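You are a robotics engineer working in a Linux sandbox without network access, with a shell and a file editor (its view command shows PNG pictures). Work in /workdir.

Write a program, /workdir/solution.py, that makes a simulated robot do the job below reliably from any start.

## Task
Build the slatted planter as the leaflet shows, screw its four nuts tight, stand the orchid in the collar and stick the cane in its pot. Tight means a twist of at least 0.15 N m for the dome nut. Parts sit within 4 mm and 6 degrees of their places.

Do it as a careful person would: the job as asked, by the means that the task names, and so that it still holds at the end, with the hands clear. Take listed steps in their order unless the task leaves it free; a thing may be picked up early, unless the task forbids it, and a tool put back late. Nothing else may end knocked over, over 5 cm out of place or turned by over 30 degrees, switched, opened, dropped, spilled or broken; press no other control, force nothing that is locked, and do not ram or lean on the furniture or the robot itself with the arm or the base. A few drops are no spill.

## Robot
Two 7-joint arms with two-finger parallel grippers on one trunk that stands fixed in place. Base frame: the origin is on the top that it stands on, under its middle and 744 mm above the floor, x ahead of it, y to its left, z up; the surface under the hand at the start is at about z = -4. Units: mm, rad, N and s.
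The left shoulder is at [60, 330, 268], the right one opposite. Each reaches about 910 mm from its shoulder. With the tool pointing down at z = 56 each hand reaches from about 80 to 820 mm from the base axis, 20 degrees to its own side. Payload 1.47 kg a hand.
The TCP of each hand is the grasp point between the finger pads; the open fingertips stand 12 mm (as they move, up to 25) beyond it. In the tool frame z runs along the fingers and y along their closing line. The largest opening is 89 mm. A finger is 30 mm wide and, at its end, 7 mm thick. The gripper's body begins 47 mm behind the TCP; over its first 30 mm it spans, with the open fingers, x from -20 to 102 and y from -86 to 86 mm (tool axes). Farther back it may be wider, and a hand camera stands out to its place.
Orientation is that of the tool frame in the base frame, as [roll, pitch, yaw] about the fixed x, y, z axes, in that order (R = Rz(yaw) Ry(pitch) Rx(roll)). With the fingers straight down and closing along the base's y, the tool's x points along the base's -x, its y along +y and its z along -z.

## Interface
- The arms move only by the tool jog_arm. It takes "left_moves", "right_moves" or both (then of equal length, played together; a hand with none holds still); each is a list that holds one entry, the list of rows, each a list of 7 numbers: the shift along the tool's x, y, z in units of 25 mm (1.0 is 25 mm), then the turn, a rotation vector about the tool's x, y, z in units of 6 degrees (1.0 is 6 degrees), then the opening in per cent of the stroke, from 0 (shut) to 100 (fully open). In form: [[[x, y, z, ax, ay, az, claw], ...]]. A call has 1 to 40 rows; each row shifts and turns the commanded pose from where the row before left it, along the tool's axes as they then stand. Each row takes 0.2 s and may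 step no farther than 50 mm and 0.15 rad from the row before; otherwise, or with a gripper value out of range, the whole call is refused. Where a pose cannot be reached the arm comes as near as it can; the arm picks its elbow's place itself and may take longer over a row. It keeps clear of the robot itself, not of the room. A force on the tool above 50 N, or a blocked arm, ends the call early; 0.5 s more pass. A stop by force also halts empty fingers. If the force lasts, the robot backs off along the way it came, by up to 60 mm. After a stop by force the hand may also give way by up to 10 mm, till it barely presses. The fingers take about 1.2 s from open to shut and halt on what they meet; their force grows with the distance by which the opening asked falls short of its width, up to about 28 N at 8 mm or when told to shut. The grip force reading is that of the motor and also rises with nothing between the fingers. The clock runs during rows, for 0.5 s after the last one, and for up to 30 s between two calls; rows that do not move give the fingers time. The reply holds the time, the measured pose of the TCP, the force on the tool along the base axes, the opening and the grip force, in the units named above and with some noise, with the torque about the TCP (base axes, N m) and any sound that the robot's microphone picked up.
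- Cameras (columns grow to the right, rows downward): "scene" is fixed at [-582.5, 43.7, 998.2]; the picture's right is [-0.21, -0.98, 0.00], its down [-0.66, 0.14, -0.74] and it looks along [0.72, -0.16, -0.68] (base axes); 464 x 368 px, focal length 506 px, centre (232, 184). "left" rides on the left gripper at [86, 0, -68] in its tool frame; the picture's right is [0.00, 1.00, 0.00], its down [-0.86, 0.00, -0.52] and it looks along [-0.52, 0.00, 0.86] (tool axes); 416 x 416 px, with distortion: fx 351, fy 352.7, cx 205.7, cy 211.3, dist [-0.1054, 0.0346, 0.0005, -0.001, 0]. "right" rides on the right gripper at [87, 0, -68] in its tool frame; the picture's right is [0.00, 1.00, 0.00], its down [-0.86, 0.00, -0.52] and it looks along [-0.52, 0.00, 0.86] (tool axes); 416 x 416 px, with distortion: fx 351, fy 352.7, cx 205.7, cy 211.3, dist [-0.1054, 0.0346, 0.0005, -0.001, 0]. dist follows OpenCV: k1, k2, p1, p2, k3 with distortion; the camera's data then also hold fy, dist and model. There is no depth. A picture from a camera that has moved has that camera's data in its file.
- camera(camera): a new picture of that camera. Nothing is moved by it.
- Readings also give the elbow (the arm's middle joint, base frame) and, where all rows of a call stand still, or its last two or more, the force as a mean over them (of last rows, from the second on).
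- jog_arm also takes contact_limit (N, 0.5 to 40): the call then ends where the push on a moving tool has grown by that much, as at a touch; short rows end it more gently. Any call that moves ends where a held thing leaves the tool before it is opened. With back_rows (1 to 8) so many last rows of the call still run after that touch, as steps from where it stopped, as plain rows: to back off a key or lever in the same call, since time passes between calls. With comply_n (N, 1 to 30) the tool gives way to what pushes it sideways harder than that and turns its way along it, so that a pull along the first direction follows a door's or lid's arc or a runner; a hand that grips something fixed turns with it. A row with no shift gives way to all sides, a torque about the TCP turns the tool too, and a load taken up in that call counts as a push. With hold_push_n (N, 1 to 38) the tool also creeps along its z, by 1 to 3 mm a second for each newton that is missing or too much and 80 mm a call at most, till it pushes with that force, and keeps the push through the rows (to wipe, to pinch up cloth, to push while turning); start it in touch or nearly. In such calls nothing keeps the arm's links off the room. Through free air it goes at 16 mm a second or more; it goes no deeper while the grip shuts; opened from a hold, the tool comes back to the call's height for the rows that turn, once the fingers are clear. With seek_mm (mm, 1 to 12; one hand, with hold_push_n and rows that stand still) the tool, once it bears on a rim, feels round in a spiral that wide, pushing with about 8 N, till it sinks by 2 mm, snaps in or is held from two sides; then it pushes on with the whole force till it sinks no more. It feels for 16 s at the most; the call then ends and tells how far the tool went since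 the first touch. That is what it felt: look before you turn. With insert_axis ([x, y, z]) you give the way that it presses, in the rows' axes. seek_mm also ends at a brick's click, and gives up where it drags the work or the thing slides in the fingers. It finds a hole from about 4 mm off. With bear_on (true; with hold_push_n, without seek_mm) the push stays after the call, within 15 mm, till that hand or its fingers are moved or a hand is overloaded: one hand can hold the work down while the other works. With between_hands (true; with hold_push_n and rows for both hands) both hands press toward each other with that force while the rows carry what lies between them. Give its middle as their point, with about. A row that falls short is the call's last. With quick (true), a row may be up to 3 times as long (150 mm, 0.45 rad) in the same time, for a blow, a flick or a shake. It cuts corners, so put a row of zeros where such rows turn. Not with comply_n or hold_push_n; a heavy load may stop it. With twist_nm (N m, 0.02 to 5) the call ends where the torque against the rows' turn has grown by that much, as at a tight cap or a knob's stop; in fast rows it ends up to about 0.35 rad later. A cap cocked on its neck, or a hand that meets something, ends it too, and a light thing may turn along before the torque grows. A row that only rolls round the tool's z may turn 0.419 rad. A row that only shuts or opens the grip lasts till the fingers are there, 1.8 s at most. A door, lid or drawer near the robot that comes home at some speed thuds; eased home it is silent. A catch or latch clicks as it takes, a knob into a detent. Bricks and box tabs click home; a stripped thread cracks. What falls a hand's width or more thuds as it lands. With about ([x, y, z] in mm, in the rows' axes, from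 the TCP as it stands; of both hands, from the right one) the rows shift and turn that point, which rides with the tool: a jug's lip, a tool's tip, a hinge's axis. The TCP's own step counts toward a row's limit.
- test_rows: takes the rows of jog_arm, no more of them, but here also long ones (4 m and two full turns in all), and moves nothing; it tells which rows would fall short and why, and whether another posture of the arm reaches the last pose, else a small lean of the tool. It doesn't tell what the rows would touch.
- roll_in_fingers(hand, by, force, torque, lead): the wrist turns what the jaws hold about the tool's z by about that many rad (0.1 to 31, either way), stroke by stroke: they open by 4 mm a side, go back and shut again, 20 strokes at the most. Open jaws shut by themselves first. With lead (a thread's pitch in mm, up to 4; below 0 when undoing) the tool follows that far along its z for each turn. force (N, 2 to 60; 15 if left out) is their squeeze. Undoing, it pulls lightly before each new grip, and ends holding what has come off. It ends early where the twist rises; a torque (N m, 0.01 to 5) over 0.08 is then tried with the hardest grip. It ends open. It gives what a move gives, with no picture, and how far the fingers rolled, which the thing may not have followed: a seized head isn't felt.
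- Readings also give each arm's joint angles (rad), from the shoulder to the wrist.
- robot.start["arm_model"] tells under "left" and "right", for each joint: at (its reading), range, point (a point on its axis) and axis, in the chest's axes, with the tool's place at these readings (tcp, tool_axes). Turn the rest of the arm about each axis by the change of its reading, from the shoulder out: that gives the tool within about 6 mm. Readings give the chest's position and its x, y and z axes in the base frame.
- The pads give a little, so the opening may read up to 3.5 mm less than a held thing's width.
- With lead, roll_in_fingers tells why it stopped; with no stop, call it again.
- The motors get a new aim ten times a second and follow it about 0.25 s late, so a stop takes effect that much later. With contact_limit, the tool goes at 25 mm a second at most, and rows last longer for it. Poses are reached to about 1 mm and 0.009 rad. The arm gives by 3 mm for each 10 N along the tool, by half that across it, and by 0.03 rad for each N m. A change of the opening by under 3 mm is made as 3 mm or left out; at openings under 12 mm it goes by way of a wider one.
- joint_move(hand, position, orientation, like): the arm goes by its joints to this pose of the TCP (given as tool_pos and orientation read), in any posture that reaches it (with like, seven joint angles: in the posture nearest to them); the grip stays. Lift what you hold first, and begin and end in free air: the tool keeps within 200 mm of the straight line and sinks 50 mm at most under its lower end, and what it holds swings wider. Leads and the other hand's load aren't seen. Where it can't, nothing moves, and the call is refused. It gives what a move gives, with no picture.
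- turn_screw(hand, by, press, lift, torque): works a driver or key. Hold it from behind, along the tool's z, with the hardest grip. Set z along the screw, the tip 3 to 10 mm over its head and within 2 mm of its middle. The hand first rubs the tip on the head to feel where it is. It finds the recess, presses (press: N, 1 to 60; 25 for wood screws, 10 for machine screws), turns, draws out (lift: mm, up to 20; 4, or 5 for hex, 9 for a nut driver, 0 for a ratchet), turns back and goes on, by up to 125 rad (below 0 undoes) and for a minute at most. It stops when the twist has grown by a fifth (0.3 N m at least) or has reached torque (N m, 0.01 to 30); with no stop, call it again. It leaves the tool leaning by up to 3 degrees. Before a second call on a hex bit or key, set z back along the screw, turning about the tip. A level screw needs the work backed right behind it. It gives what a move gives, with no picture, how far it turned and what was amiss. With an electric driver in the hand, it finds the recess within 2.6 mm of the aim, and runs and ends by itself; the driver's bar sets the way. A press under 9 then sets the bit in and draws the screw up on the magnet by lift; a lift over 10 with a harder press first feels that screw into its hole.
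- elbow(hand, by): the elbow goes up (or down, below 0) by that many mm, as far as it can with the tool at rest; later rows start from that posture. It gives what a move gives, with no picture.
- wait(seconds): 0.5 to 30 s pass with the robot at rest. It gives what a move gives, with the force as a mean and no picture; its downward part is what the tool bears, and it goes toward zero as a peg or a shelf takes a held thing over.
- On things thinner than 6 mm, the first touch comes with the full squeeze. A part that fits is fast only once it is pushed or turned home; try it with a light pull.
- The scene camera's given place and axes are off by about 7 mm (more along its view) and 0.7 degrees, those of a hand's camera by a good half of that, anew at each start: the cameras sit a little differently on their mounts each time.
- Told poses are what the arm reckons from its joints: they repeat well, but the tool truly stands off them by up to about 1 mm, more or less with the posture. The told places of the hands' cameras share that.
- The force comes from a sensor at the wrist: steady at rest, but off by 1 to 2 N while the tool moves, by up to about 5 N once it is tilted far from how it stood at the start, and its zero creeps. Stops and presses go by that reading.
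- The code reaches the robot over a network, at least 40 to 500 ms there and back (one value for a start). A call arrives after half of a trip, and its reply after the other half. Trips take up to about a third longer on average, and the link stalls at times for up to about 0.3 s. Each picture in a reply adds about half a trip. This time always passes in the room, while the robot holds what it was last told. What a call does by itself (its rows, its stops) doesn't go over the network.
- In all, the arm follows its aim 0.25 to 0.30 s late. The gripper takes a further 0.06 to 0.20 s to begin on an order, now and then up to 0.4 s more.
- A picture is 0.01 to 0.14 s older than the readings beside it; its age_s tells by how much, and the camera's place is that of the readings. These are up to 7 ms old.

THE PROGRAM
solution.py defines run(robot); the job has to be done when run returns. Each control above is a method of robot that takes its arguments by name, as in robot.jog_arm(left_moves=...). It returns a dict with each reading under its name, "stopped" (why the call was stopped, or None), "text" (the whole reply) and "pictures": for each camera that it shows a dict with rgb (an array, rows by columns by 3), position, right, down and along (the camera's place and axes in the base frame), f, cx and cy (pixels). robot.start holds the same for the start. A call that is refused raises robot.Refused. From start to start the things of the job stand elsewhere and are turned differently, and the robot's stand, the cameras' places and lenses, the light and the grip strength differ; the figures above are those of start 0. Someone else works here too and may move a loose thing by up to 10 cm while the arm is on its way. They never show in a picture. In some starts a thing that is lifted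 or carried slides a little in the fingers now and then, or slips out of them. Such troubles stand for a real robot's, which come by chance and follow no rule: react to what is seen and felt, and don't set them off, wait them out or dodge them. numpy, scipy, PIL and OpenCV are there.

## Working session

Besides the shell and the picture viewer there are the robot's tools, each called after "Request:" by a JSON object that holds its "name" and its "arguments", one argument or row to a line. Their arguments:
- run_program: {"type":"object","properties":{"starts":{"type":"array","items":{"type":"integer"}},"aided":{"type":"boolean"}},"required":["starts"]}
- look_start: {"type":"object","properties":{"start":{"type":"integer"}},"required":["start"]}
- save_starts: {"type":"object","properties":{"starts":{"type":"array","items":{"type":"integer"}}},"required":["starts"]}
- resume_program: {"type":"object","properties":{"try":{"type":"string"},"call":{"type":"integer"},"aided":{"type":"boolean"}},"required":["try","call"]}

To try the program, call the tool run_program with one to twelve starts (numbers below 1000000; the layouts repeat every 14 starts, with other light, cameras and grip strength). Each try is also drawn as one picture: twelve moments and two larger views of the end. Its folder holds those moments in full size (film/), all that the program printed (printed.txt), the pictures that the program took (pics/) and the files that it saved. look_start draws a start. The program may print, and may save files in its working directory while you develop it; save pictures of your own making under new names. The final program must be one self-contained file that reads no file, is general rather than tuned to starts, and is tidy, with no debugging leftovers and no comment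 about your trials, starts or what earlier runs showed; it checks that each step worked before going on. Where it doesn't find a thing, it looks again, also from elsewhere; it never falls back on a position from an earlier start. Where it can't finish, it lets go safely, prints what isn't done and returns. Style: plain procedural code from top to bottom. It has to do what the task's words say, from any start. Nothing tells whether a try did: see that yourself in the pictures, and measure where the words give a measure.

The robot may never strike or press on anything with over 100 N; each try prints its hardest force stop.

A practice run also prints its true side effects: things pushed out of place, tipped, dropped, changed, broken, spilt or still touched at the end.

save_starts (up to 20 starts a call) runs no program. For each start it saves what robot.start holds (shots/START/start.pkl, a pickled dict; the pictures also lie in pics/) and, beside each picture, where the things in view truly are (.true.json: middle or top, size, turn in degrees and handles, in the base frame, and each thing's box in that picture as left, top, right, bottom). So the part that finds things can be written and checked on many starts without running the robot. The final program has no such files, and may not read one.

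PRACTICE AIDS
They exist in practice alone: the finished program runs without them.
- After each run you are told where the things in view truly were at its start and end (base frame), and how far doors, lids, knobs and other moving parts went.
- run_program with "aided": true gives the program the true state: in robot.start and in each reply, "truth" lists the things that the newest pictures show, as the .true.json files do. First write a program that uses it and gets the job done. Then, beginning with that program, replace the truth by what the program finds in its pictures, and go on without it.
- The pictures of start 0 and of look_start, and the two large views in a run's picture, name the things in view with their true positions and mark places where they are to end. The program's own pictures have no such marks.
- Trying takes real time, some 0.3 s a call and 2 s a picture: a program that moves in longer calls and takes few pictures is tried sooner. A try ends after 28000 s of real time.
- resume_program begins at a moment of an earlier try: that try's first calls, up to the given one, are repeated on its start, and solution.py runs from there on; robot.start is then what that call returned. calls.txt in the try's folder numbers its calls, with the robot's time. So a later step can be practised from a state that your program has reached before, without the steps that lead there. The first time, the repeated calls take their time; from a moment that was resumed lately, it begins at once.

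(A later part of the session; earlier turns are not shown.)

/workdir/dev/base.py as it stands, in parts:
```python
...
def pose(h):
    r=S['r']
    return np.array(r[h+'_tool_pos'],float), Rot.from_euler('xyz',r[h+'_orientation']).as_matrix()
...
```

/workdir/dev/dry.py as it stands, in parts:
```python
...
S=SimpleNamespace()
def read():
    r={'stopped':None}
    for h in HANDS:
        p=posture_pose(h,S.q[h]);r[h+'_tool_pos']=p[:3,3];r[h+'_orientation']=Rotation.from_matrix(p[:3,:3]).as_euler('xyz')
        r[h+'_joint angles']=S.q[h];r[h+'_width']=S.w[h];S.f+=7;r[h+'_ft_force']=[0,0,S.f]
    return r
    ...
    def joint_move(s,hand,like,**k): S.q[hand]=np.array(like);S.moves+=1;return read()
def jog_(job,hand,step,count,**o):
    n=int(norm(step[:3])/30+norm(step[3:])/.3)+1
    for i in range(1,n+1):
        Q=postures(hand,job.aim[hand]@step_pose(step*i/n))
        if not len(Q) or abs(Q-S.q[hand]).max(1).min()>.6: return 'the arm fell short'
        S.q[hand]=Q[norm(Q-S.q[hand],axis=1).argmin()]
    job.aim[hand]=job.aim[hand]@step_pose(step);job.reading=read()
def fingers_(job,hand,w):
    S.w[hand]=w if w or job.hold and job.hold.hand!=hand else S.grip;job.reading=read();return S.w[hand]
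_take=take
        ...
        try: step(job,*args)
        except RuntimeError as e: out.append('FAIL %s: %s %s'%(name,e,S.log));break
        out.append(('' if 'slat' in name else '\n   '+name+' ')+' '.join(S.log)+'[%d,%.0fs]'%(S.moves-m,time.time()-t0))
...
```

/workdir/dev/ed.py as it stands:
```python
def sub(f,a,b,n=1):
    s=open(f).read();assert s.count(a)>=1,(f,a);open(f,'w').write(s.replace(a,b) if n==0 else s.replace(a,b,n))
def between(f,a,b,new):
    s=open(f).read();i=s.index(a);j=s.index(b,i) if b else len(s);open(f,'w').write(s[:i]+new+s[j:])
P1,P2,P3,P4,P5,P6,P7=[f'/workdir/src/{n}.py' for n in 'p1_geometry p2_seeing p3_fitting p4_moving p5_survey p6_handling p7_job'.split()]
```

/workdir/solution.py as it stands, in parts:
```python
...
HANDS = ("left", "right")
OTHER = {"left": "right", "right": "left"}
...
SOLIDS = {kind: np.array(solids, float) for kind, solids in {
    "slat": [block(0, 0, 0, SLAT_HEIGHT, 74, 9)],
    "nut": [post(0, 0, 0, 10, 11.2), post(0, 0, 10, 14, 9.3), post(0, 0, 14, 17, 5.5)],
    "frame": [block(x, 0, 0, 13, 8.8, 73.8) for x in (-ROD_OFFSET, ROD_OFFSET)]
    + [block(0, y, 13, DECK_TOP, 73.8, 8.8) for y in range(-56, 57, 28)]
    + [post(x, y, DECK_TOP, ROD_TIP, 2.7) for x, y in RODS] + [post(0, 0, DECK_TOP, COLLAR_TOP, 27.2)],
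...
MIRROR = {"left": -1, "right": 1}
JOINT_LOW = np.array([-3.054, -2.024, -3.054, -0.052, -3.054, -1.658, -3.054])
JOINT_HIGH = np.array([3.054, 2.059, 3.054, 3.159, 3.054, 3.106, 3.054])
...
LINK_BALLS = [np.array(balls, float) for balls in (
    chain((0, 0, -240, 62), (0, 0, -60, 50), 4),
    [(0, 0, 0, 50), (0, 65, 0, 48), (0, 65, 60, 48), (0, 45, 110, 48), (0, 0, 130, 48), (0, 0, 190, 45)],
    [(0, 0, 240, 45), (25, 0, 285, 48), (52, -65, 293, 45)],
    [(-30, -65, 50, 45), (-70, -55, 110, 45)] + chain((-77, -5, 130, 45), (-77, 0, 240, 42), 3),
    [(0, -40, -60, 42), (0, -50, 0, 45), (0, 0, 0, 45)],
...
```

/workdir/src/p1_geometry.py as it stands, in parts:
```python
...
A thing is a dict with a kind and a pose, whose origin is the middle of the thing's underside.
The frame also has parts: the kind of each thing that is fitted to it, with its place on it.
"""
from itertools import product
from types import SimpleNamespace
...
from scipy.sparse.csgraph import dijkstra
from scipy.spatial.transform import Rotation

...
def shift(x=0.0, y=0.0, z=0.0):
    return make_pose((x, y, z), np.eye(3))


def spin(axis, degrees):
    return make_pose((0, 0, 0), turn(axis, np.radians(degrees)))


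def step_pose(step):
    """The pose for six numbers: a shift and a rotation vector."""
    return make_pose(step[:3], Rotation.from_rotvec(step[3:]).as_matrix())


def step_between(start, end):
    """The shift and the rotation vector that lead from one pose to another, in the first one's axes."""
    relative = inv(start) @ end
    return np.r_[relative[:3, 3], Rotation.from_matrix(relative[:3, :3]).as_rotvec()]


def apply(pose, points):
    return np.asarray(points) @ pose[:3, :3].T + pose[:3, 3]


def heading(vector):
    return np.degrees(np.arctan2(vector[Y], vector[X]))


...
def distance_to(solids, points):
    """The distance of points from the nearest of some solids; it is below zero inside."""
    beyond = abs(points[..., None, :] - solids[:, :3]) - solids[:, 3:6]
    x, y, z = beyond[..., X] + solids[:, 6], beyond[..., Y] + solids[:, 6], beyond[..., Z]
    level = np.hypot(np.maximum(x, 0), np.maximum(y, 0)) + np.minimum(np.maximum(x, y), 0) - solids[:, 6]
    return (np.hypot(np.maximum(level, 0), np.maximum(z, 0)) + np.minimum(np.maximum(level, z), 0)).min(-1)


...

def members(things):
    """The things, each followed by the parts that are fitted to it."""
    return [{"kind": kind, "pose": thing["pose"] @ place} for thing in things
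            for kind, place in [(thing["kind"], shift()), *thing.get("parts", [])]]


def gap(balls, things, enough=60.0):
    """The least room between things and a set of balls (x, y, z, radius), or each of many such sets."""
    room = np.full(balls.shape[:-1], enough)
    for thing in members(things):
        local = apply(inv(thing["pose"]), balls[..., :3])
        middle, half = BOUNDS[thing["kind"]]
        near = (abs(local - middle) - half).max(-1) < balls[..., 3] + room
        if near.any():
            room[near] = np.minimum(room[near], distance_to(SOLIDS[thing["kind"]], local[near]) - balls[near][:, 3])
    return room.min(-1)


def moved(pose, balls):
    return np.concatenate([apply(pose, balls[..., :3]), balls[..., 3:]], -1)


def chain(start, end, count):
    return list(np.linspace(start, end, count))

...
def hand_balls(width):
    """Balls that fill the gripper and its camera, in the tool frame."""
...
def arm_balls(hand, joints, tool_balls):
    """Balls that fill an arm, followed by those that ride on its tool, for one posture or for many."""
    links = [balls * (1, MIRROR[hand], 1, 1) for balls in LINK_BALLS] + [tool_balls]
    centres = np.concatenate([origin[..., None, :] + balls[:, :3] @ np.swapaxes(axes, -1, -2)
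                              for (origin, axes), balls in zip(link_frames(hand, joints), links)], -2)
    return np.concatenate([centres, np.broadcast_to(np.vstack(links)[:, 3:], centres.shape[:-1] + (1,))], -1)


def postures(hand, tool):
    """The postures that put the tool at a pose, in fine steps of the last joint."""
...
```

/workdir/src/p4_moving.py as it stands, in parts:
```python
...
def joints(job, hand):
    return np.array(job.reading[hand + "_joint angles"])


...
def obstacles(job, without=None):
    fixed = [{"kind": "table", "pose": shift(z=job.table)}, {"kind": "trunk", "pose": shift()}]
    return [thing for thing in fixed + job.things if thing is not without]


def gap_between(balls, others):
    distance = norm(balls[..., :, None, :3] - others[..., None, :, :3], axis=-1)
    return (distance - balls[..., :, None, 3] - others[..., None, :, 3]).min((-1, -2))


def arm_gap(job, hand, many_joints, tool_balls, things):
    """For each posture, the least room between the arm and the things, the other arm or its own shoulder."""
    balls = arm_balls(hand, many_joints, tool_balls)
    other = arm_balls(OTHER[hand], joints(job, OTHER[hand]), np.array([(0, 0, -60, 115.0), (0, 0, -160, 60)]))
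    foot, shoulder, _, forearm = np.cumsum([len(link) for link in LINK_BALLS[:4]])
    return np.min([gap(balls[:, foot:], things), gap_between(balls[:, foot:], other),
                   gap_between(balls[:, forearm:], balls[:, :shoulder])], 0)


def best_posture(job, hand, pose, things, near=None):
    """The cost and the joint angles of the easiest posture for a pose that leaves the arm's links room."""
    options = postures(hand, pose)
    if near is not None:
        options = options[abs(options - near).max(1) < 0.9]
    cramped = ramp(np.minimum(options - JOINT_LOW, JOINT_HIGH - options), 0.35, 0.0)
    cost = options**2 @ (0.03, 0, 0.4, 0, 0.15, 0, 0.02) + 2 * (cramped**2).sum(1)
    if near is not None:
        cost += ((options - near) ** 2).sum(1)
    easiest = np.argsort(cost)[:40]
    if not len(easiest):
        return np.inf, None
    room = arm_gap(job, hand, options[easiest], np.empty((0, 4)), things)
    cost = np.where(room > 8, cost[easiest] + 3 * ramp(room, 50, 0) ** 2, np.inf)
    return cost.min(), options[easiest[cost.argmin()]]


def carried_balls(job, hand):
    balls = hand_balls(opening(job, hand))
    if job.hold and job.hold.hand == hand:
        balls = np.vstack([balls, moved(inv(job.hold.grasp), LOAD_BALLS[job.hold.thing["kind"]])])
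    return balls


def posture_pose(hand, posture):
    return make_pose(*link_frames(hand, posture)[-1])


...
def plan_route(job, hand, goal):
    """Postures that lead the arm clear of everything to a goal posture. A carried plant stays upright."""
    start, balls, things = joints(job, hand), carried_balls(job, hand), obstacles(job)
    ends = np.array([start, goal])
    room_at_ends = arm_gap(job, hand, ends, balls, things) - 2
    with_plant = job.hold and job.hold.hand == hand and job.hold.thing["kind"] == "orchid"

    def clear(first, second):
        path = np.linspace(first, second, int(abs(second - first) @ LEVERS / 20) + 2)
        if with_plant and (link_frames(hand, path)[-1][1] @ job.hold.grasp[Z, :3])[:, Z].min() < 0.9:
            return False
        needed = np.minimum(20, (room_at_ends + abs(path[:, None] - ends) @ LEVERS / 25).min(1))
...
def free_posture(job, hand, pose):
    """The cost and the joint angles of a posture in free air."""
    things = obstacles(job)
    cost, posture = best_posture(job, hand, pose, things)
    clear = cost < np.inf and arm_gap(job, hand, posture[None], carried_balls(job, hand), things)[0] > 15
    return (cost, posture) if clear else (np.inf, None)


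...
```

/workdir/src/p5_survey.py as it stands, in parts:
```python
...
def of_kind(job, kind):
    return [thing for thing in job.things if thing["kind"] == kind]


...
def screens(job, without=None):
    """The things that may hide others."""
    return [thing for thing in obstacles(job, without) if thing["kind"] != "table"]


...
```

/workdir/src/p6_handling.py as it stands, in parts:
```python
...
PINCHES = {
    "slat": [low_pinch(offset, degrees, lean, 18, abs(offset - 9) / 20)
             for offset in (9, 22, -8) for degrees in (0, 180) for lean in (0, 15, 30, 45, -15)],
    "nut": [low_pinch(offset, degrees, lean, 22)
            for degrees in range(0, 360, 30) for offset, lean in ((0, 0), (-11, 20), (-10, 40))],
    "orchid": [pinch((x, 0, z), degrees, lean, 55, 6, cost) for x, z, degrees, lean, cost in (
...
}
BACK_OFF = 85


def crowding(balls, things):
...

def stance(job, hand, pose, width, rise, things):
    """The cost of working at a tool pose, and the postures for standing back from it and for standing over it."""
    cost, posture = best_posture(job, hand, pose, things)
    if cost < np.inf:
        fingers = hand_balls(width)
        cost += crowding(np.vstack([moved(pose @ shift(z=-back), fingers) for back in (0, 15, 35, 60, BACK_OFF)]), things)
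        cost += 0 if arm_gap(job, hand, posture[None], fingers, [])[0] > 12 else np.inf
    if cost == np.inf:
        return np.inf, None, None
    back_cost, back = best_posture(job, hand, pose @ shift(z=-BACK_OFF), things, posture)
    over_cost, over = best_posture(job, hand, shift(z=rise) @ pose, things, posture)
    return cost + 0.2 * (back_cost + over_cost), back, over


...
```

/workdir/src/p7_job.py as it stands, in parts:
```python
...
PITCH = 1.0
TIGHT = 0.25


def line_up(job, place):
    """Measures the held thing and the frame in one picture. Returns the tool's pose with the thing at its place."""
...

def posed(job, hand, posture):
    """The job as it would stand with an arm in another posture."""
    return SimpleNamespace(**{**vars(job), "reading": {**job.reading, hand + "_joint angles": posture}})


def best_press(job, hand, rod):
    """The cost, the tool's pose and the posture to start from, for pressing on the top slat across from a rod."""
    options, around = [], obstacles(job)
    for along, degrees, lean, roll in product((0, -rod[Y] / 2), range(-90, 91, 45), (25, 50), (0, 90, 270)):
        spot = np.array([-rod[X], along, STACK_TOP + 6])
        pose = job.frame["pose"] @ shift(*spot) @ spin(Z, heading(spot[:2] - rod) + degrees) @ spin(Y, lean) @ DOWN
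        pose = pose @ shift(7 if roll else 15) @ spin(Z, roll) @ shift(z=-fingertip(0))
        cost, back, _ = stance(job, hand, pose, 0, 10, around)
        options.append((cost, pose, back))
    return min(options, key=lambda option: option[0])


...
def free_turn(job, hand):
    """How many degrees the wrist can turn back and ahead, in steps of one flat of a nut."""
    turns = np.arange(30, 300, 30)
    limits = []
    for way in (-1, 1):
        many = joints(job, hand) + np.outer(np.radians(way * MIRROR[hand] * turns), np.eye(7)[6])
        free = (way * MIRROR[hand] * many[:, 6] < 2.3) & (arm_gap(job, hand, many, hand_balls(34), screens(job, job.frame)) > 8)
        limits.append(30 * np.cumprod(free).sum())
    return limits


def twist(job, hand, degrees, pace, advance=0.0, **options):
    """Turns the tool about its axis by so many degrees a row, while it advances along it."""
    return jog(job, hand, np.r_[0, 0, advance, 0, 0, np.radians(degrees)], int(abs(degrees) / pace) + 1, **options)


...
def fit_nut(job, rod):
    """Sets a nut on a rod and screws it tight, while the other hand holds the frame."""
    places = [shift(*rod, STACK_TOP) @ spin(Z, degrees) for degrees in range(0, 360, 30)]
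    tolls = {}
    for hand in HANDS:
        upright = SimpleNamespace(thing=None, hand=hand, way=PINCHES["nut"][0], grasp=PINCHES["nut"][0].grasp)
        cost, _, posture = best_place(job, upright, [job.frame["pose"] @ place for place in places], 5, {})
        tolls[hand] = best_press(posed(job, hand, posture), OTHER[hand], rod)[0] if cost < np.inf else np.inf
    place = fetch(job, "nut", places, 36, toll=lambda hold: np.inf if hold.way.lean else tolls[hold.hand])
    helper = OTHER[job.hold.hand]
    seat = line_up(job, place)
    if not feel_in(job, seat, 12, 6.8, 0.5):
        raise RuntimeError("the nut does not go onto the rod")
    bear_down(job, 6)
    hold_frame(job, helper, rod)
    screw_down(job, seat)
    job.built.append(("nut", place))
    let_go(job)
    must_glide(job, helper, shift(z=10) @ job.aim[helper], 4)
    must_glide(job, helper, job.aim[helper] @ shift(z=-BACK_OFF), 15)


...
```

```bash
cd /workdir/dev && python3 - <<'E'
from ed import *
sub(P1,'from scipy.spatial.transform','from scipy.spatial.distance import cdist\nfrom scipy.spatial.transform')
sub(P1,'''with its place on it.
''','''with its place on it.
An arm, as a thing to keep clear of, has balls (x, y, z, radius) in place of a pose.
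''')
between(P1,'def members(','def moved(','''def members(things):
    """The things and the parts that are fitted to them."""
    return [*things, *({"kind": kind, "pose": thing["pose"] @ place}
                       for thing in things for kind, place in thing.get("parts", []))]


def gap(balls, things, enough=60.0):
    """The least room between things and a set of balls, or each of many such sets."""
    centres, radii = balls[..., :3].reshape(-1, 3), balls[..., 3].ravel()
    room = np.full(len(radii), enough)
    for thing in members(things):
        if thing["kind"] == "arm":
            room = np.minimum(room, (cdist(centres, thing["balls"][:, :3]) - thing["balls"][:, 3]).min(1) - radii)
            continue
        local = apply(inv(thing["pose"]), centres)
        middle, half = BOUNDS[thing["kind"]]
        x, y, z = (abs(local - middle) - half).T
        near = np.maximum(np.maximum(x, y), z) < radii + room
        if near.any():
            room[near] = np.minimum(room[near], distance_to(SOLIDS[thing["kind"]], local[near]) - radii[near])
    return room.reshape(balls.shape[:-1]).min(-1)


''')
between(P4,'def gap_between(','def best_posture(','''def arm_thing(hand, posture, tool_balls):
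    return {"kind": "arm", "balls": arm_balls(hand, posture, tool_balls)}


def other_arm(job, hand):
    return arm_thing(OTHER[hand], joints(job, OTHER[hand]), carried_balls(job, OTHER[hand]))


def arm_gap(hand, many_joints, tool_balls, things):
    """For each posture, the least room between the arm and the things or its own shoulder."""
    balls = arm_balls(hand, many_joints, tool_balls)
    foot, shoulder, _, forearm = np.cumsum([len(link) for link in LINK_BALLS[:4]])
    own = [gap(arm[forearm:], [{"kind": "arm", "balls": arm[:shoulder]}]) for arm in balls]
    return np.minimum(gap(balls[:, foot:], things), own)


''')
for f in (P4,P6,P7):
    s=open(f).read().replace('arm_gap(job, hand','arm_gap(hand').replace('best_posture(job, hand','best_posture(hand');open(f,'w').write(s)
sub(P4,'carried_balls(job, hand), obstacles(job)\n','carried_balls(job, hand), [*obstacles(job), other_arm(job, hand)]\n')
sub(P4,'''    things = obstacles(job)
    cost, posture''','''    things = [*obstacles(job), other_arm(job, hand)]
    cost, posture''')
sub(P6,'def stance(job, hand, pose, width, rise, things):','def stance(hand, pose, width, rise, things):')
sub(P6,'''standing over it."""
''','''standing over it."""
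    if not any(thing["kind"] == "arm" for thing in things):
        things = [*things, ASIDE[OTHER[hand]]]
''')
sub(P6,'BACK_OFF = 85\n','''BACK_OFF = 85
ASIDE = {hand: arm_thing(hand, np.array([-1.1, -0.44, 0, 1.87, 0, 1.7, 0]), np.empty((0, 4))) for hand in HANDS}
''')
sub(P6,'stance(job, ','stance(',0)
between(P7,'def posed(','    for along, degrees','''def best_press(job, hand, rod, other_joints):
    """The cost, the tool's pose and the posture to start from, for pressing on the top slat across from a rod."""
    turning = np.vstack([moved(spin(Z, degrees), hand_balls(36)[::-3]) for degrees in range(0, 360, 20)])
    options, around = [], [*obstacles(job), arm_thing(OTHER[hand], other_joints, turning[turning[:, 3] > 7])]
''')
sub(P7,'''    turning = np.vstack([moved(spin(Z, degrees), hand_balls(36)[::-3]) for degrees in range(0, 360, 20)])
    options, around = [], [*obstacles(job), arm_thing(OTHER[hand], other_joints, turning[turning[:, 3] > 7])]
''','''    options, around = [], [*obstacles(job), arm_thing(OTHER[hand], other_joints, TURNING_HAND)]
''')
sub(P7,'TIGHT = 0.25\n','''TIGHT = 0.25
TURNING_HAND = np.array([(0, 0, 0, 35), (0, 0, -55, 78), (0, 0, -115, 70), (0, 0, -175, 46)]
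                        + [(*apply(spin(Z, degrees), (92, 0, -84)), 22) for degrees in range(0, 360, 15)])
''')
sub(P7,'stance(job, ','stance(',0)
sub(P7,'best_press(job, hand, rod)\n','best_press(job, hand, rod, joints(job, OTHER[hand]))\n')
sub(P7,'best_press(posed(job, hand, posture), OTHER[hand], rod)','best_press(job, OTHER[hand], rod, posture)')
between(P7,'    turns = np.arange(30','def twist(','''    limits, around = [], [*screens(job, job.frame), other_arm(job, hand)]
    for way in (-MIRROR[hand], MIRROR[hand]):
        many = joints(job, hand) + np.outer(way * np.radians(np.arange(30, 300, 30)), np.eye(7)[6])
        free = (way * many[:, 6] < 2.3) & (arm_gap(hand, many, hand_balls(36), around) > 8)
        limits.append(30 * np.cumprod(free).sum())
    return limits


''')
E
export OMP_NUM_THREADS=1; (timeout 560 python3 dry.py 3 8 0 4 6 1 2 > o1.txt 2>&1 &  timeout 560 python3 dry.py 5 7 9 10 11 12 13 > o2.txt 2>&1; wait); cat o1.txt o2.txt
```

```text
3 l1.2/0[5,2s] l1.3/0[4,2s] l1.2/0[4,2s] l1.3/0[3,1s] r1.5/0[6,1s] r1.7/0[3,1s] r1.7/0[3,1s] r1.3/0[3,1s] l1.7/0[5,1s] l2.1/0[3,0s] 
   a nut l1.1/0 turn[210, 30] press1.0[4,2s] FAIL a nut: the right arm has no clear way ['l1.2/0'] total 15s
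8 r1.2/0[4,2s] r1.3/0[3,2s] r1.2/0[4,1s] r1.2/0[4,1s] r1.3/0[2,1s] l1.4/0[5,1s] l1.3/0[3,1s] r3.8/0[8,1s] l1.4/0[5,1s] r2.0/15[5,0s] 
   a nut r1.2/0 turn[90, 150] press1.0[4,3s] 
   a nut r1.2/0 turn[60, 150] press0.9[7,2s] 
   a nut l1.3/0 turn[180, 30] press1.3[8,2s] 
   a nut l1.3/0 turn[180, 60] press2.9[8,1s] 
   the orchid r1.8/-20[6,1s] 
   the cane r0.1/0[2,1s] total 20s
0 r1.2/0[4,2s] r1.2/0[3,2s] r1.2/0[3,1s] r1.2/0[4,1s] r1.2/0[2,1s] r1.3/0[3,1s] r1.8/0[3,0s] r3.2/15[4,0s] r2.3/15[2,1s] r2.9/15[3,1s] 
   a nut r1.2/0 turn[90, 150] press0.9[5,3s] 
   a nut r2.2/0 turn[90, 150] press0.8[7,2s] 
   a nut l3.7/0 turn[30, 210] press0.9[6,2s] 
   a nut r2.4/0 turn[120, 120] press2.6[5,1s] FAIL the orchid: no orchid is within reach [] total 18s
4 l1.2/0[5,2s] l1.3/0[3,2s] l1.3/0[4,1s] l1.6/0[3,1s] l1.4/0[3,1s] l1.8/0[3,1s] l1.2/0[3,0s] r3.2/45[5,0s] r2.1/15[3,1s] l2.3/-15[6,0s] 
   a nut r1.4/0 turn[120, 120] press0.8[8,2s] 
   a nut r1.2/0 turn[120, 120] press0.9[6,2s] 
   a nut l1.1/0 turn[60, 180] press0.9[6,2s] 
   a nut r1.8/0 turn[120, 120] press2.4[5,1s] FAIL the orchid: no orchid is within reach [] total 16s
6 l1.2/0[3,2s] r1.9/-15[7,2s] r1.7/-15[4,1s] r2.1/15[4,1s] l1.5/0[6,1s] r2.0/-15[7,1s] r1.7/0[4,1s] r3.6/30[4,1s] l1.8/0[5,1s] l4.7/30 r1.9/-15[9,4s] 
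   a nut r1.2/0 turn[120, 120] press0.9[4,2s] 
   a nut r1.2/0 turn[0, 150] press0.9[7,2s] 
   a nut l1.2/0 turn[60, 180] press1.0[7,2s] 
   a nut r3.7/0 turn[30, 120] press2.4[9,7s] 
   the orchid r1.7/-20[7,0s] 
   the cane r0.1/0[4,1s] total 30s
1 l1.2/0[5,2s] l1.2/0[3,2s] r1.4/0[6,2s] l1.8/0[5,1s] l1.3/0[2,1s] l1.7/0[4,1s] l1.9/-15[3,0s] r3.5/0[9,1s] r1.3/0[2,1s] r2.1/-15[3,0s] 
   a nut r1.2/0 turn[150, 60] press1.0[6,3s] 
   a nut l1.2/0 turn[60, 150] press1.3[7,2s] 
   a nut l3.6/0 turn[90, 150] press1.8[10,2s] 
   a nut l5.3/0 turn[90, 150] press1.1[8,6s] 
   the orchid r2.2/-20[6,0s] 
   the cane r0.4/0[3,1s] total 26s
2 l1.3/0[4,2s] l1.5/0[4,2s] l1.2/0[3,1s] l1.3/0[2,1s] l1.3/0[4,1s] r1.9/-15[5,1s] r1.7/0[4,1s] r2.5/15[4,1s] r2.6/0[3,1s] l4.3/45[6,0s] FAIL a nut: the arm fell short ['r1.4/0'] total 14s
5 r1.2/0[4,2s] r1.2/0[3,2s] r1.2/0[5,1s] r1.2/0[5,2s] l1.4/0[4,1s] r1.9/0[5,1s] l1.4/0[6,1s] r3.1/30[5,1s] FAIL a slat of layer 5: the slat does not go over the rods ['r1.8/15'] total 11s
7 l1.2/0[4,2s] l1.2/0[3,2s] l1.6/0[4,1s] r3.3/-15[6,1s] r1.3/0[2,1s] l1.5/0[5,1s] l3.8/-15[3,1s] r4.7/0[8,1s] r1.8/-15[3,1s] r2.5/15[3,0s] 
   a nut r1.2/0 turn[60, 180] press0.9[5,3s] 
   a nut l1.1/0 turn[150, 90] press1.0[5,2s] 
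   a nut r1.2/0 turn[30, 180] press1.0[8,2s] 
   a nut l2.5/0 turn[150, 90] press2.0[9,2s] 
   the orchid r2.3/-20[8,1s] 
   the cane r0.5/0[2,1s] total 21s
9 l1.2/0[4,2s] l1.3/0[3,2s] l1.3/0[4,1s] l1.3/0[2,1s] r1.5/0[6,2s] r1.8/-15[3,1s] l1.5/0[6,1s] r2.0/0[6,1s] r1.8/0[4,1s] r1.3/0[3,0s] FAIL a nut: the left arm has no clear way ['r1.2/0'] total 16s
10 l1.2/0[4,2s] l1.2/0[3,2s] r1.4/0[5,2s] FAIL a slat of layer 2: the arm fell short ['r1.7/-15'] total 6s
11 l1.2/0[4,2s] l1.4/0[4,2s] r1.4/0[5,1s] r1.7/-15[3,1s] r1.6/0[2,1s] r1.8/0[2,1s] r3.2/30[3,1s] l3.3/0[7,1s] l1.2/0[2,1s] l3.1/15[3,0s] 
   a nut r1.4/0 turn[150, 90] press0.8[7,3s] 
   a nut r1.2/0 turn[150, 90] press0.9[6,2s] 
   a nut l2.0/0 turn[60, 150] press1.1[5,2s] 
   a nut r2.0/0 l1.4/0 turn[60, 180] press0.9[12,7s] 
   the orchid r1.8/-20[6,0s] 
   the cane r0.0/0[4,1s] total 25s
12 l1.2/0[4,2s] r1.4/0[6,2s] r1.3/0[4,2s] r1.3/0[4,1s] r1.6/0[2,1s] r1.5/0[2,1s] l2.1/15[6,1s] r3.7/0[8,1s] r1.9/0[3,1s] r3.1/15[4,1s] FAIL a nut: the arm fell short ['r1.2/0', 'turn[90, 150] press2.3'] total 15s
13 l1.2/0[4,1s] l1.2/0[3,1s] l1.2/0[3,1s] r1.4/0[5,2s] l2.1/0[5,1s] l1.2/0[3,1s] l2.0/-15[3,1s] r2.1/15[6,1s] l2.1/0[5,1s] FAIL a slat of layer 5: no slat is within reach [] total 9s
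```

```bash
cd /workdir/dev && python3 - <<'E'
from ed import *
between('dry.py','def jog_','def fingers_','''def jog_(job,hand,step,count,**o):
    n=int(norm(step[:3])/15+norm(step[3:])/.2)+1;q=S.q[hand].copy();W=np.array([1,1,1,300,300,300])
    for i in list(range(1,n+1))+[n,n]:
        g=job.aim[hand]@step_pose(step*i/n);p=posture_pose(hand,q)
        J=np.array([step_between(p,posture_pose(hand,q+e*1e-4))*W/1e-4 for e in np.eye(7)]).T;e=step_between(p,g)*W
        q=np.clip(q+J.T@np.linalg.solve(J@J.T+25*np.eye(6),e),JOINT_LOW,JOINT_HIGH)
    if norm(e)>3: S.log.append('q%s'%q);return 'the arm fell short'
    S.q[hand]=q;job.aim[hand]=job.aim[hand]@step_pose(step);job.reading=read()
''')
sub('dry.py',"except RuntimeError as e: out.append","except RuntimeError as e: pickle.dump({k:v for k,v in vars(job).items() if k!='robot'},open(f'/tmp/fail{s}.pkl','wb'));S.tb=sys.exc_info()[2];out.append")
E
cat > t16.py <<'E'
import sys
exec(open('dry.py').read())
tb=S.tb
while tb.tb_next: tb=tb.tb_next
V=tb.tb_frame.f_locals
if 'room_at_ends' in V:
    print(V['ends'],V['room_at_ends'],len(V['stops']),len(V['cramped']),V['_'],V['passable'],[ (t['kind'],round(float(gap(arm_balls(V['hand'],V['goal'],V['balls'])[4:],[t])))) for t in V['things'] if t['kind'] not in('slat','nut')],posture_pose(V['hand'],V['goal']))
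else:
    for t in of_kind(job,V['kind']):
        print(t['pose'][:2,3],heading(t['pose'][:,0]))
        for h in HANDS:
            for w in PINCHES[t['kind']]:
                p=t['pose']@w.grasp;Q=postures(h,p)
                if len(Q):
                    B=np.vstack([moved(p@shift(z=-b),hand_balls(w.open)) for b in (0,15,35,60,85)]);O=obstacles(job,None if t['kind']=='orchid' else t)
                    print(h,w.lean,w.grasp[:3,3],len(Q),'%.1f'%best_posture(h,p,O)[0],'%.1f'%stance(h,p,w.open,45,O)[0],[(u['kind'],round(float(gap(B,[u])),1)) for u in O if gap(B,[u])<20])
E
for l in 3 9 0 4 13; do python3 t16.py $l | tail -n +2; done; python3 dry.py 2 5 10 12
```

```text
   a nut l1.1/0 turn[210, 30] press1.0[4,2s] FAIL a nut: the right arm has no clear way ['l1.2/0'] total 15s
[[-1.15 -0.44 -0.11  1.88 -0.05  1.7   0.05]
 [ 1.4   0.7  -0.08  1.37 -0.76  1.47  0.57]] [58.   23.84] 79 26 58 {(np.int32(0), np.int32(36)), (np.int32(0), np.int32(45)), (np.int32(0), np.int32(48)), (np.int32(0), np.int32(54)), (np.int32(0), np.int32(51)), (np.int32(0), np.int32(57)), (np.int32(0), np.int32(2)), (np.int32(0), np.int32(60)), (np.int32(0), np.int32(66)), (np.int32(0), np.int32(5)), (np.int32(0), np.int32(63)), (np.int32(0), np.int32(69)), (np.int32(52), np.int32(18)), (np.int32(0), np.int32(8)), (np.int32(0), np.int32(72)), (np.int32(0), np.int32(78)), (np.int32(0), np.int32(75)), (np.int32(0), np.int32(38)), (np.int32(0), np.int32(41)), (np.int32(0), np.int32(47)), (np.int32(0), np.int32(44)), (np.int32(0), np.int32(50)), (np.int32(0), np.int32(53)), (np.int32(0), np.int32(59)), (np.int32(0), np.int32(56)), (np.int32(0), np.int32(62)), (np.int32(0), np.int32(68)), (np.int32(0), np.int32(7)), (np.int32(0), np.int32(65)), (np.int32(0), np.int32(4)), (np.int32(0), np.int32(10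)), (np.int32(0), np.int32(71)), (np.int32(0), np.int32(74)), (np.int32(0), np.int32(77)), (np.int32(0), np.int32(43)), (np.int32(0), np.int32(46)), (np.int32(0), np.int32(52)), (np.int32(0), np.int32(49)), (np.int32(0), np.int32(55)), (np.int32(0), np.int32(61)), (np.int32(0), np.int32(58)), (np.int32(0), np.int32(64)), (np.int32(0), np.int32(3)), (np.int32(0), np.int32(9)), (np.int32(0), np.int32(67)), (np.int32(0), np.int32(73)), (np.int32(0), np.int32(6)), (np.int32(0), np.int32(70)), (np.int32(0), np.int32(76)), (np.int32(0), np.int32(27)), (np.int32(0), np.int32(33))} [('table', 60), ('trunk', 57), ('wall', 60), ('leaflet', 60), ('frame', 60), ('cane', 60), ('holder', 60), ('orchid', 60), ('arm', 26)] [[  0.54   0.54   0.65 355.55]
 [  0.84  -0.35  -0.41 188.49]
 [ -0.     0.77  -0.64 173.6 ]
 [  0.     0.     0.     1.  ]]
[[-1.15 -0.44 -0.11  1.88 -0.05  1.7   0.05]
 [ 1.37  0.35  0.09  1.9  -0.88  1.35  0.71]] [58.   11.07] 83 29 245 {(np.int32(0), np.int32(42)), (np.int32(0), np.int32(39)), (np.int32(0), np.int32(45)), (np.int32(0), np.int32(48)), (np.int32(0), np.int32(54)), (np.int32(0), np.int32(51)), (np.int32(0), np.int32(57)), (np.int32(0), np.int32(2)), (np.int32(0), np.int32(60)), (np.int32(0), np.int32(66)), (np.int32(0), np.int32(5)), (np.int32(0), np.int32(63)), (np.int32(0), np.int32(69)), (np.int32(0), np.int32(8)), (np.int32(0), np.int32(72)), (np.int32(0), np.int32(78)), (np.int32(0), np.int32(75)), (np.int32(0), np.int32(81)), (np.int32(0), np.int32(47)), (np.int32(0), np.int32(50)), (np.int32(0), np.int32(53)), (np.int32(0), np.int32(59)), (np.int32(0), np.int32(56)), (np.int32(0), np.int32(62)), (np.int32(0), np.int32(68)), (np.int32(0), np.int32(7)), (np.int32(0), np.int32(65)), (np.int32(0), np.int32(4)), (np.int32(0), np.int32(10)), (np.int32(0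), np.int32(71)), (np.int32(0), np.int32(74)), (np.int32(0), np.int32(80)), (np.int32(0), np.int32(77)), (np.int32(0), np.int32(52)), (np.int32(0), np.int32(49)), (np.int32(0), np.int32(55)), (np.int32(0), np.int32(61)), (np.int32(0), np.int32(58)), (np.int32(0), np.int32(64)), (np.int32(0), np.int32(3)), (np.int32(0), np.int32(9)), (np.int32(0), np.int32(67)), (np.int32(0), np.int32(73)), (np.int32(0), np.int32(6)), (np.int32(0), np.int32(70)), (np.int32(0), np.int32(76)), (np.int32(0), np.int32(79)), (np.int32(0), np.int32(82))} [('table', 60), ('trunk', 21), ('wall', 60), ('leaflet', 60), ('frame', 60), ('cane', 60), ('holder', 60), ('orchid', 60), ('arm', 13)] [[   0.4    -0.59    0.7   285.47]
 [  -0.92   -0.26    0.31 -120.74]
 [  -0.     -0.77   -0.64  173.6 ]
 [   0.      0.      0.      1.  ]]
   a nut r1.2/0 turn[90, 150] press0.9[5,2s] 
   a nut r2.2/0 turn[90, 150] press0.8[7,2s] 
   a nut l3.7/0 turn[30, 210] press0.9[6,2s] 
   a nut r2.4/0 turn[120, 120] press2.6[5,1s] FAIL the orchid: no orchid is within reach [] total 16s
[ 806. -328.] -6.000000000000001
   a nut r1.4/0 turn[120, 120] press0.8[8,2s] 
   a nut r1.2/0 turn[120, 120] press0.9[6,2s] 
   a nut l1.1/0 turn[60, 180] press0.9[6,2s] 
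   a nut r1.8/0 turn[120, 120] press2.4[5,1s] FAIL the orchid: no orchid is within reach [] total 16s
[862. 328.] 41.0
left 60 [-1.34 15.29 82.88] 129 inf inf [('leaflet', -51.7), ('orchid', 4.0)]
[331. 369.] 174.0
left 0 [ 9.   0.  27.8] 324 0.4 inf [('table', 2.6), ('frame', -12.9)]
left 15 [15.47  0.   31.09] 350 0.9 inf [('table', 3.3), ('frame', -12.4)]
left 30 [21.5   0.   32.45] 250 1.7 inf [('table', 3.8), ('frame', -5.5)]
left 45 [26.68  0.   31.79] 172 inf inf [('table', 4.0), ('frame', 1.6)]
left -15 [ 2.53  0.   31.09] 321 0.1 inf [('table', 3.3), ('frame', -11.7)]
left 0 [-9.   0.  27.8] 318 0.5 inf [('table', 2.6), ('frame', -12.9)]
left 15 [-15.47   0.    31.09] 307 1.1 inf [('table', 3.3), ('frame', -11.7)]
left 30 [-21.5    0.    32.45] 287 0.6 inf [('table', 3.8), ('frame', -13.3)]
left 45 [-26.68   0.    31.79] 248 1.0 inf [('table', 4.0), ('frame', -13.3)]
left -15 [-2.53  0.   31.09] 423 0.9 inf [('table', 3.3), ('frame', -11.7)]
left 0 [22.   0.  27.8] 322 0.7 inf [('table', 2.6), ('frame', -12.9)]
left 15 [28.47  0.   31.09] 314 0.8 inf [('table', 3.3), ('frame', -8.6)]
left 30 [34.5   0.   32.45] 203 2.3 inf [('table', 3.8), ('frame', 0.9)]
left 45 [39.68  0.   31.79] 152 inf inf [('table', 4.0), ('frame', 12.1)]
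left -15 [15.53  0.   31.09] 325 0.0 inf [('table', 3.3), ('frame', -11.7)]
left 0 [-22.    0.   27.8] 319 0.5 inf [('table', 2.6), ('frame', -12.9)]
left 15 [-28.47   0.    31.09] 302 0.9 inf [('table', 3.3), ('frame', -11.7)]
left 30 [-34.5    0.    32.45] 277 0.6 inf [('table', 3.8), ('frame', -13.3)]
left 45 [-39.68   0.    31.79] 233 1.7 inf [('table', 4.0), ('leaflet', 16.7), ('frame', -13.4)]
left -15 [-15.53   0.    31.09] 422 0.8 inf [('table', 3.3), ('frame', -11.7)]
left 0 [-8.   0.  27.8] 320 0.2 inf [('table', 2.6), ('frame', -12.9)]
left 15 [-1.53  0.   31.09] 410 1.0 inf [('table', 3.3), ('frame', -11.7)]
left 30 [ 4.5   0.   32.45] 324 1.4 inf [('table', 3.8), ('frame', -14.3)]
left 45 [ 9.68  0.   31.79] 183 4.9 inf [('table', 4.0), ('frame', -9.6)]
left -15 [-14.47   0.    31.09] 310 0.1 inf [('table', 3.3), ('frame', -11.7)]
left 0 [ 8.  -0.  27.8] 324 0.7 inf [('table', 2.6), ('frame', -12.9)]
left 15 [ 1.53 -0.   31.09] 318 1.2 inf [('table', 3.3), ('frame', -11.7)]
left 30 [-4.5   0.   32.45] 298 0.7 inf [('table', 3.8), ('frame', -13.3)]
left 45 [-9.68  0.   31.79] 264 0.5 inf [('table', 4.0), ('frame', -13.3)]
left -15 [14.47 -0.   31.09] 368 0.9 inf [('table', 3.3), ('frame', -12.4)]
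2 l1.3/0[4,2s] l1.5/0[4,2s] l1.2/0[3,1s] l1.3/0[3,1s] l1.3/0[4,1s] r1.9/-15[5,1s] r1.7/0[4,1s] r2.5/15[4,1s] r2.6/0[3,1s] l4.3/45[6,0s] 
   a nut r1.4/0 turn[150, 90] press1.2[10,3s] 
   a nut l1.2/0 turn[30, 210] press1.1[7,2s] 
   a nut l2.0/0 turn[30, 180] press0.9[7,2s] 
   a nut r1.9/0 turn[180, 60] press1.1[8,1s] 
   the orchid r1.7/-20[6,0s] 
   the cane r0.0/0[4,1s] total 20s
5 r1.2/0[4,2s] r1.2/0[3,2s] r1.2/0[5,1s] r1.2/0[5,2s] l1.4/0[4,1s] r1.9/0[5,1s] l1.4/0[6,1s] r3.1/30[5,1s] r1.8/15[2,1s] FAIL a slat of layer 5: no slat is within reach [] total 10s
10 l1.2/0[4,2s] l1.2/0[3,1s] r1.4/0[5,1s] r1.7/-15[4,1s] l1.5/0[5,1s] r1.4/0[6,1s] l2.8/30[6,1s] FAIL a slat of layer 4: no slat is within reach [] total 9s
12 l1.2/0[4,2s] r1.4/0[6,2s] r1.3/0[4,1s] r1.3/0[4,1s] r1.6/0[2,1s] r1.5/0[2,1s] l2.1/15[6,1s] r3.7/0[8,0s] r1.9/0[3,1s] r3.1/15[4,0s] 
   a nut r1.2/0 turn[90, 150] press2.3[6,3s] 
   a nut r1.2/0 turn[90, 150] press1.5[9,2s] 
   a nut l1.1/0 turn[180, 60] press0.9[7,2s] 
   a nut l1.2/0 turn[150, 90] press0.9[5,2s] 
   the orchid r1.9/-20[6,0s] 
   the cane r0.2/0[2,1s] total 20s
```

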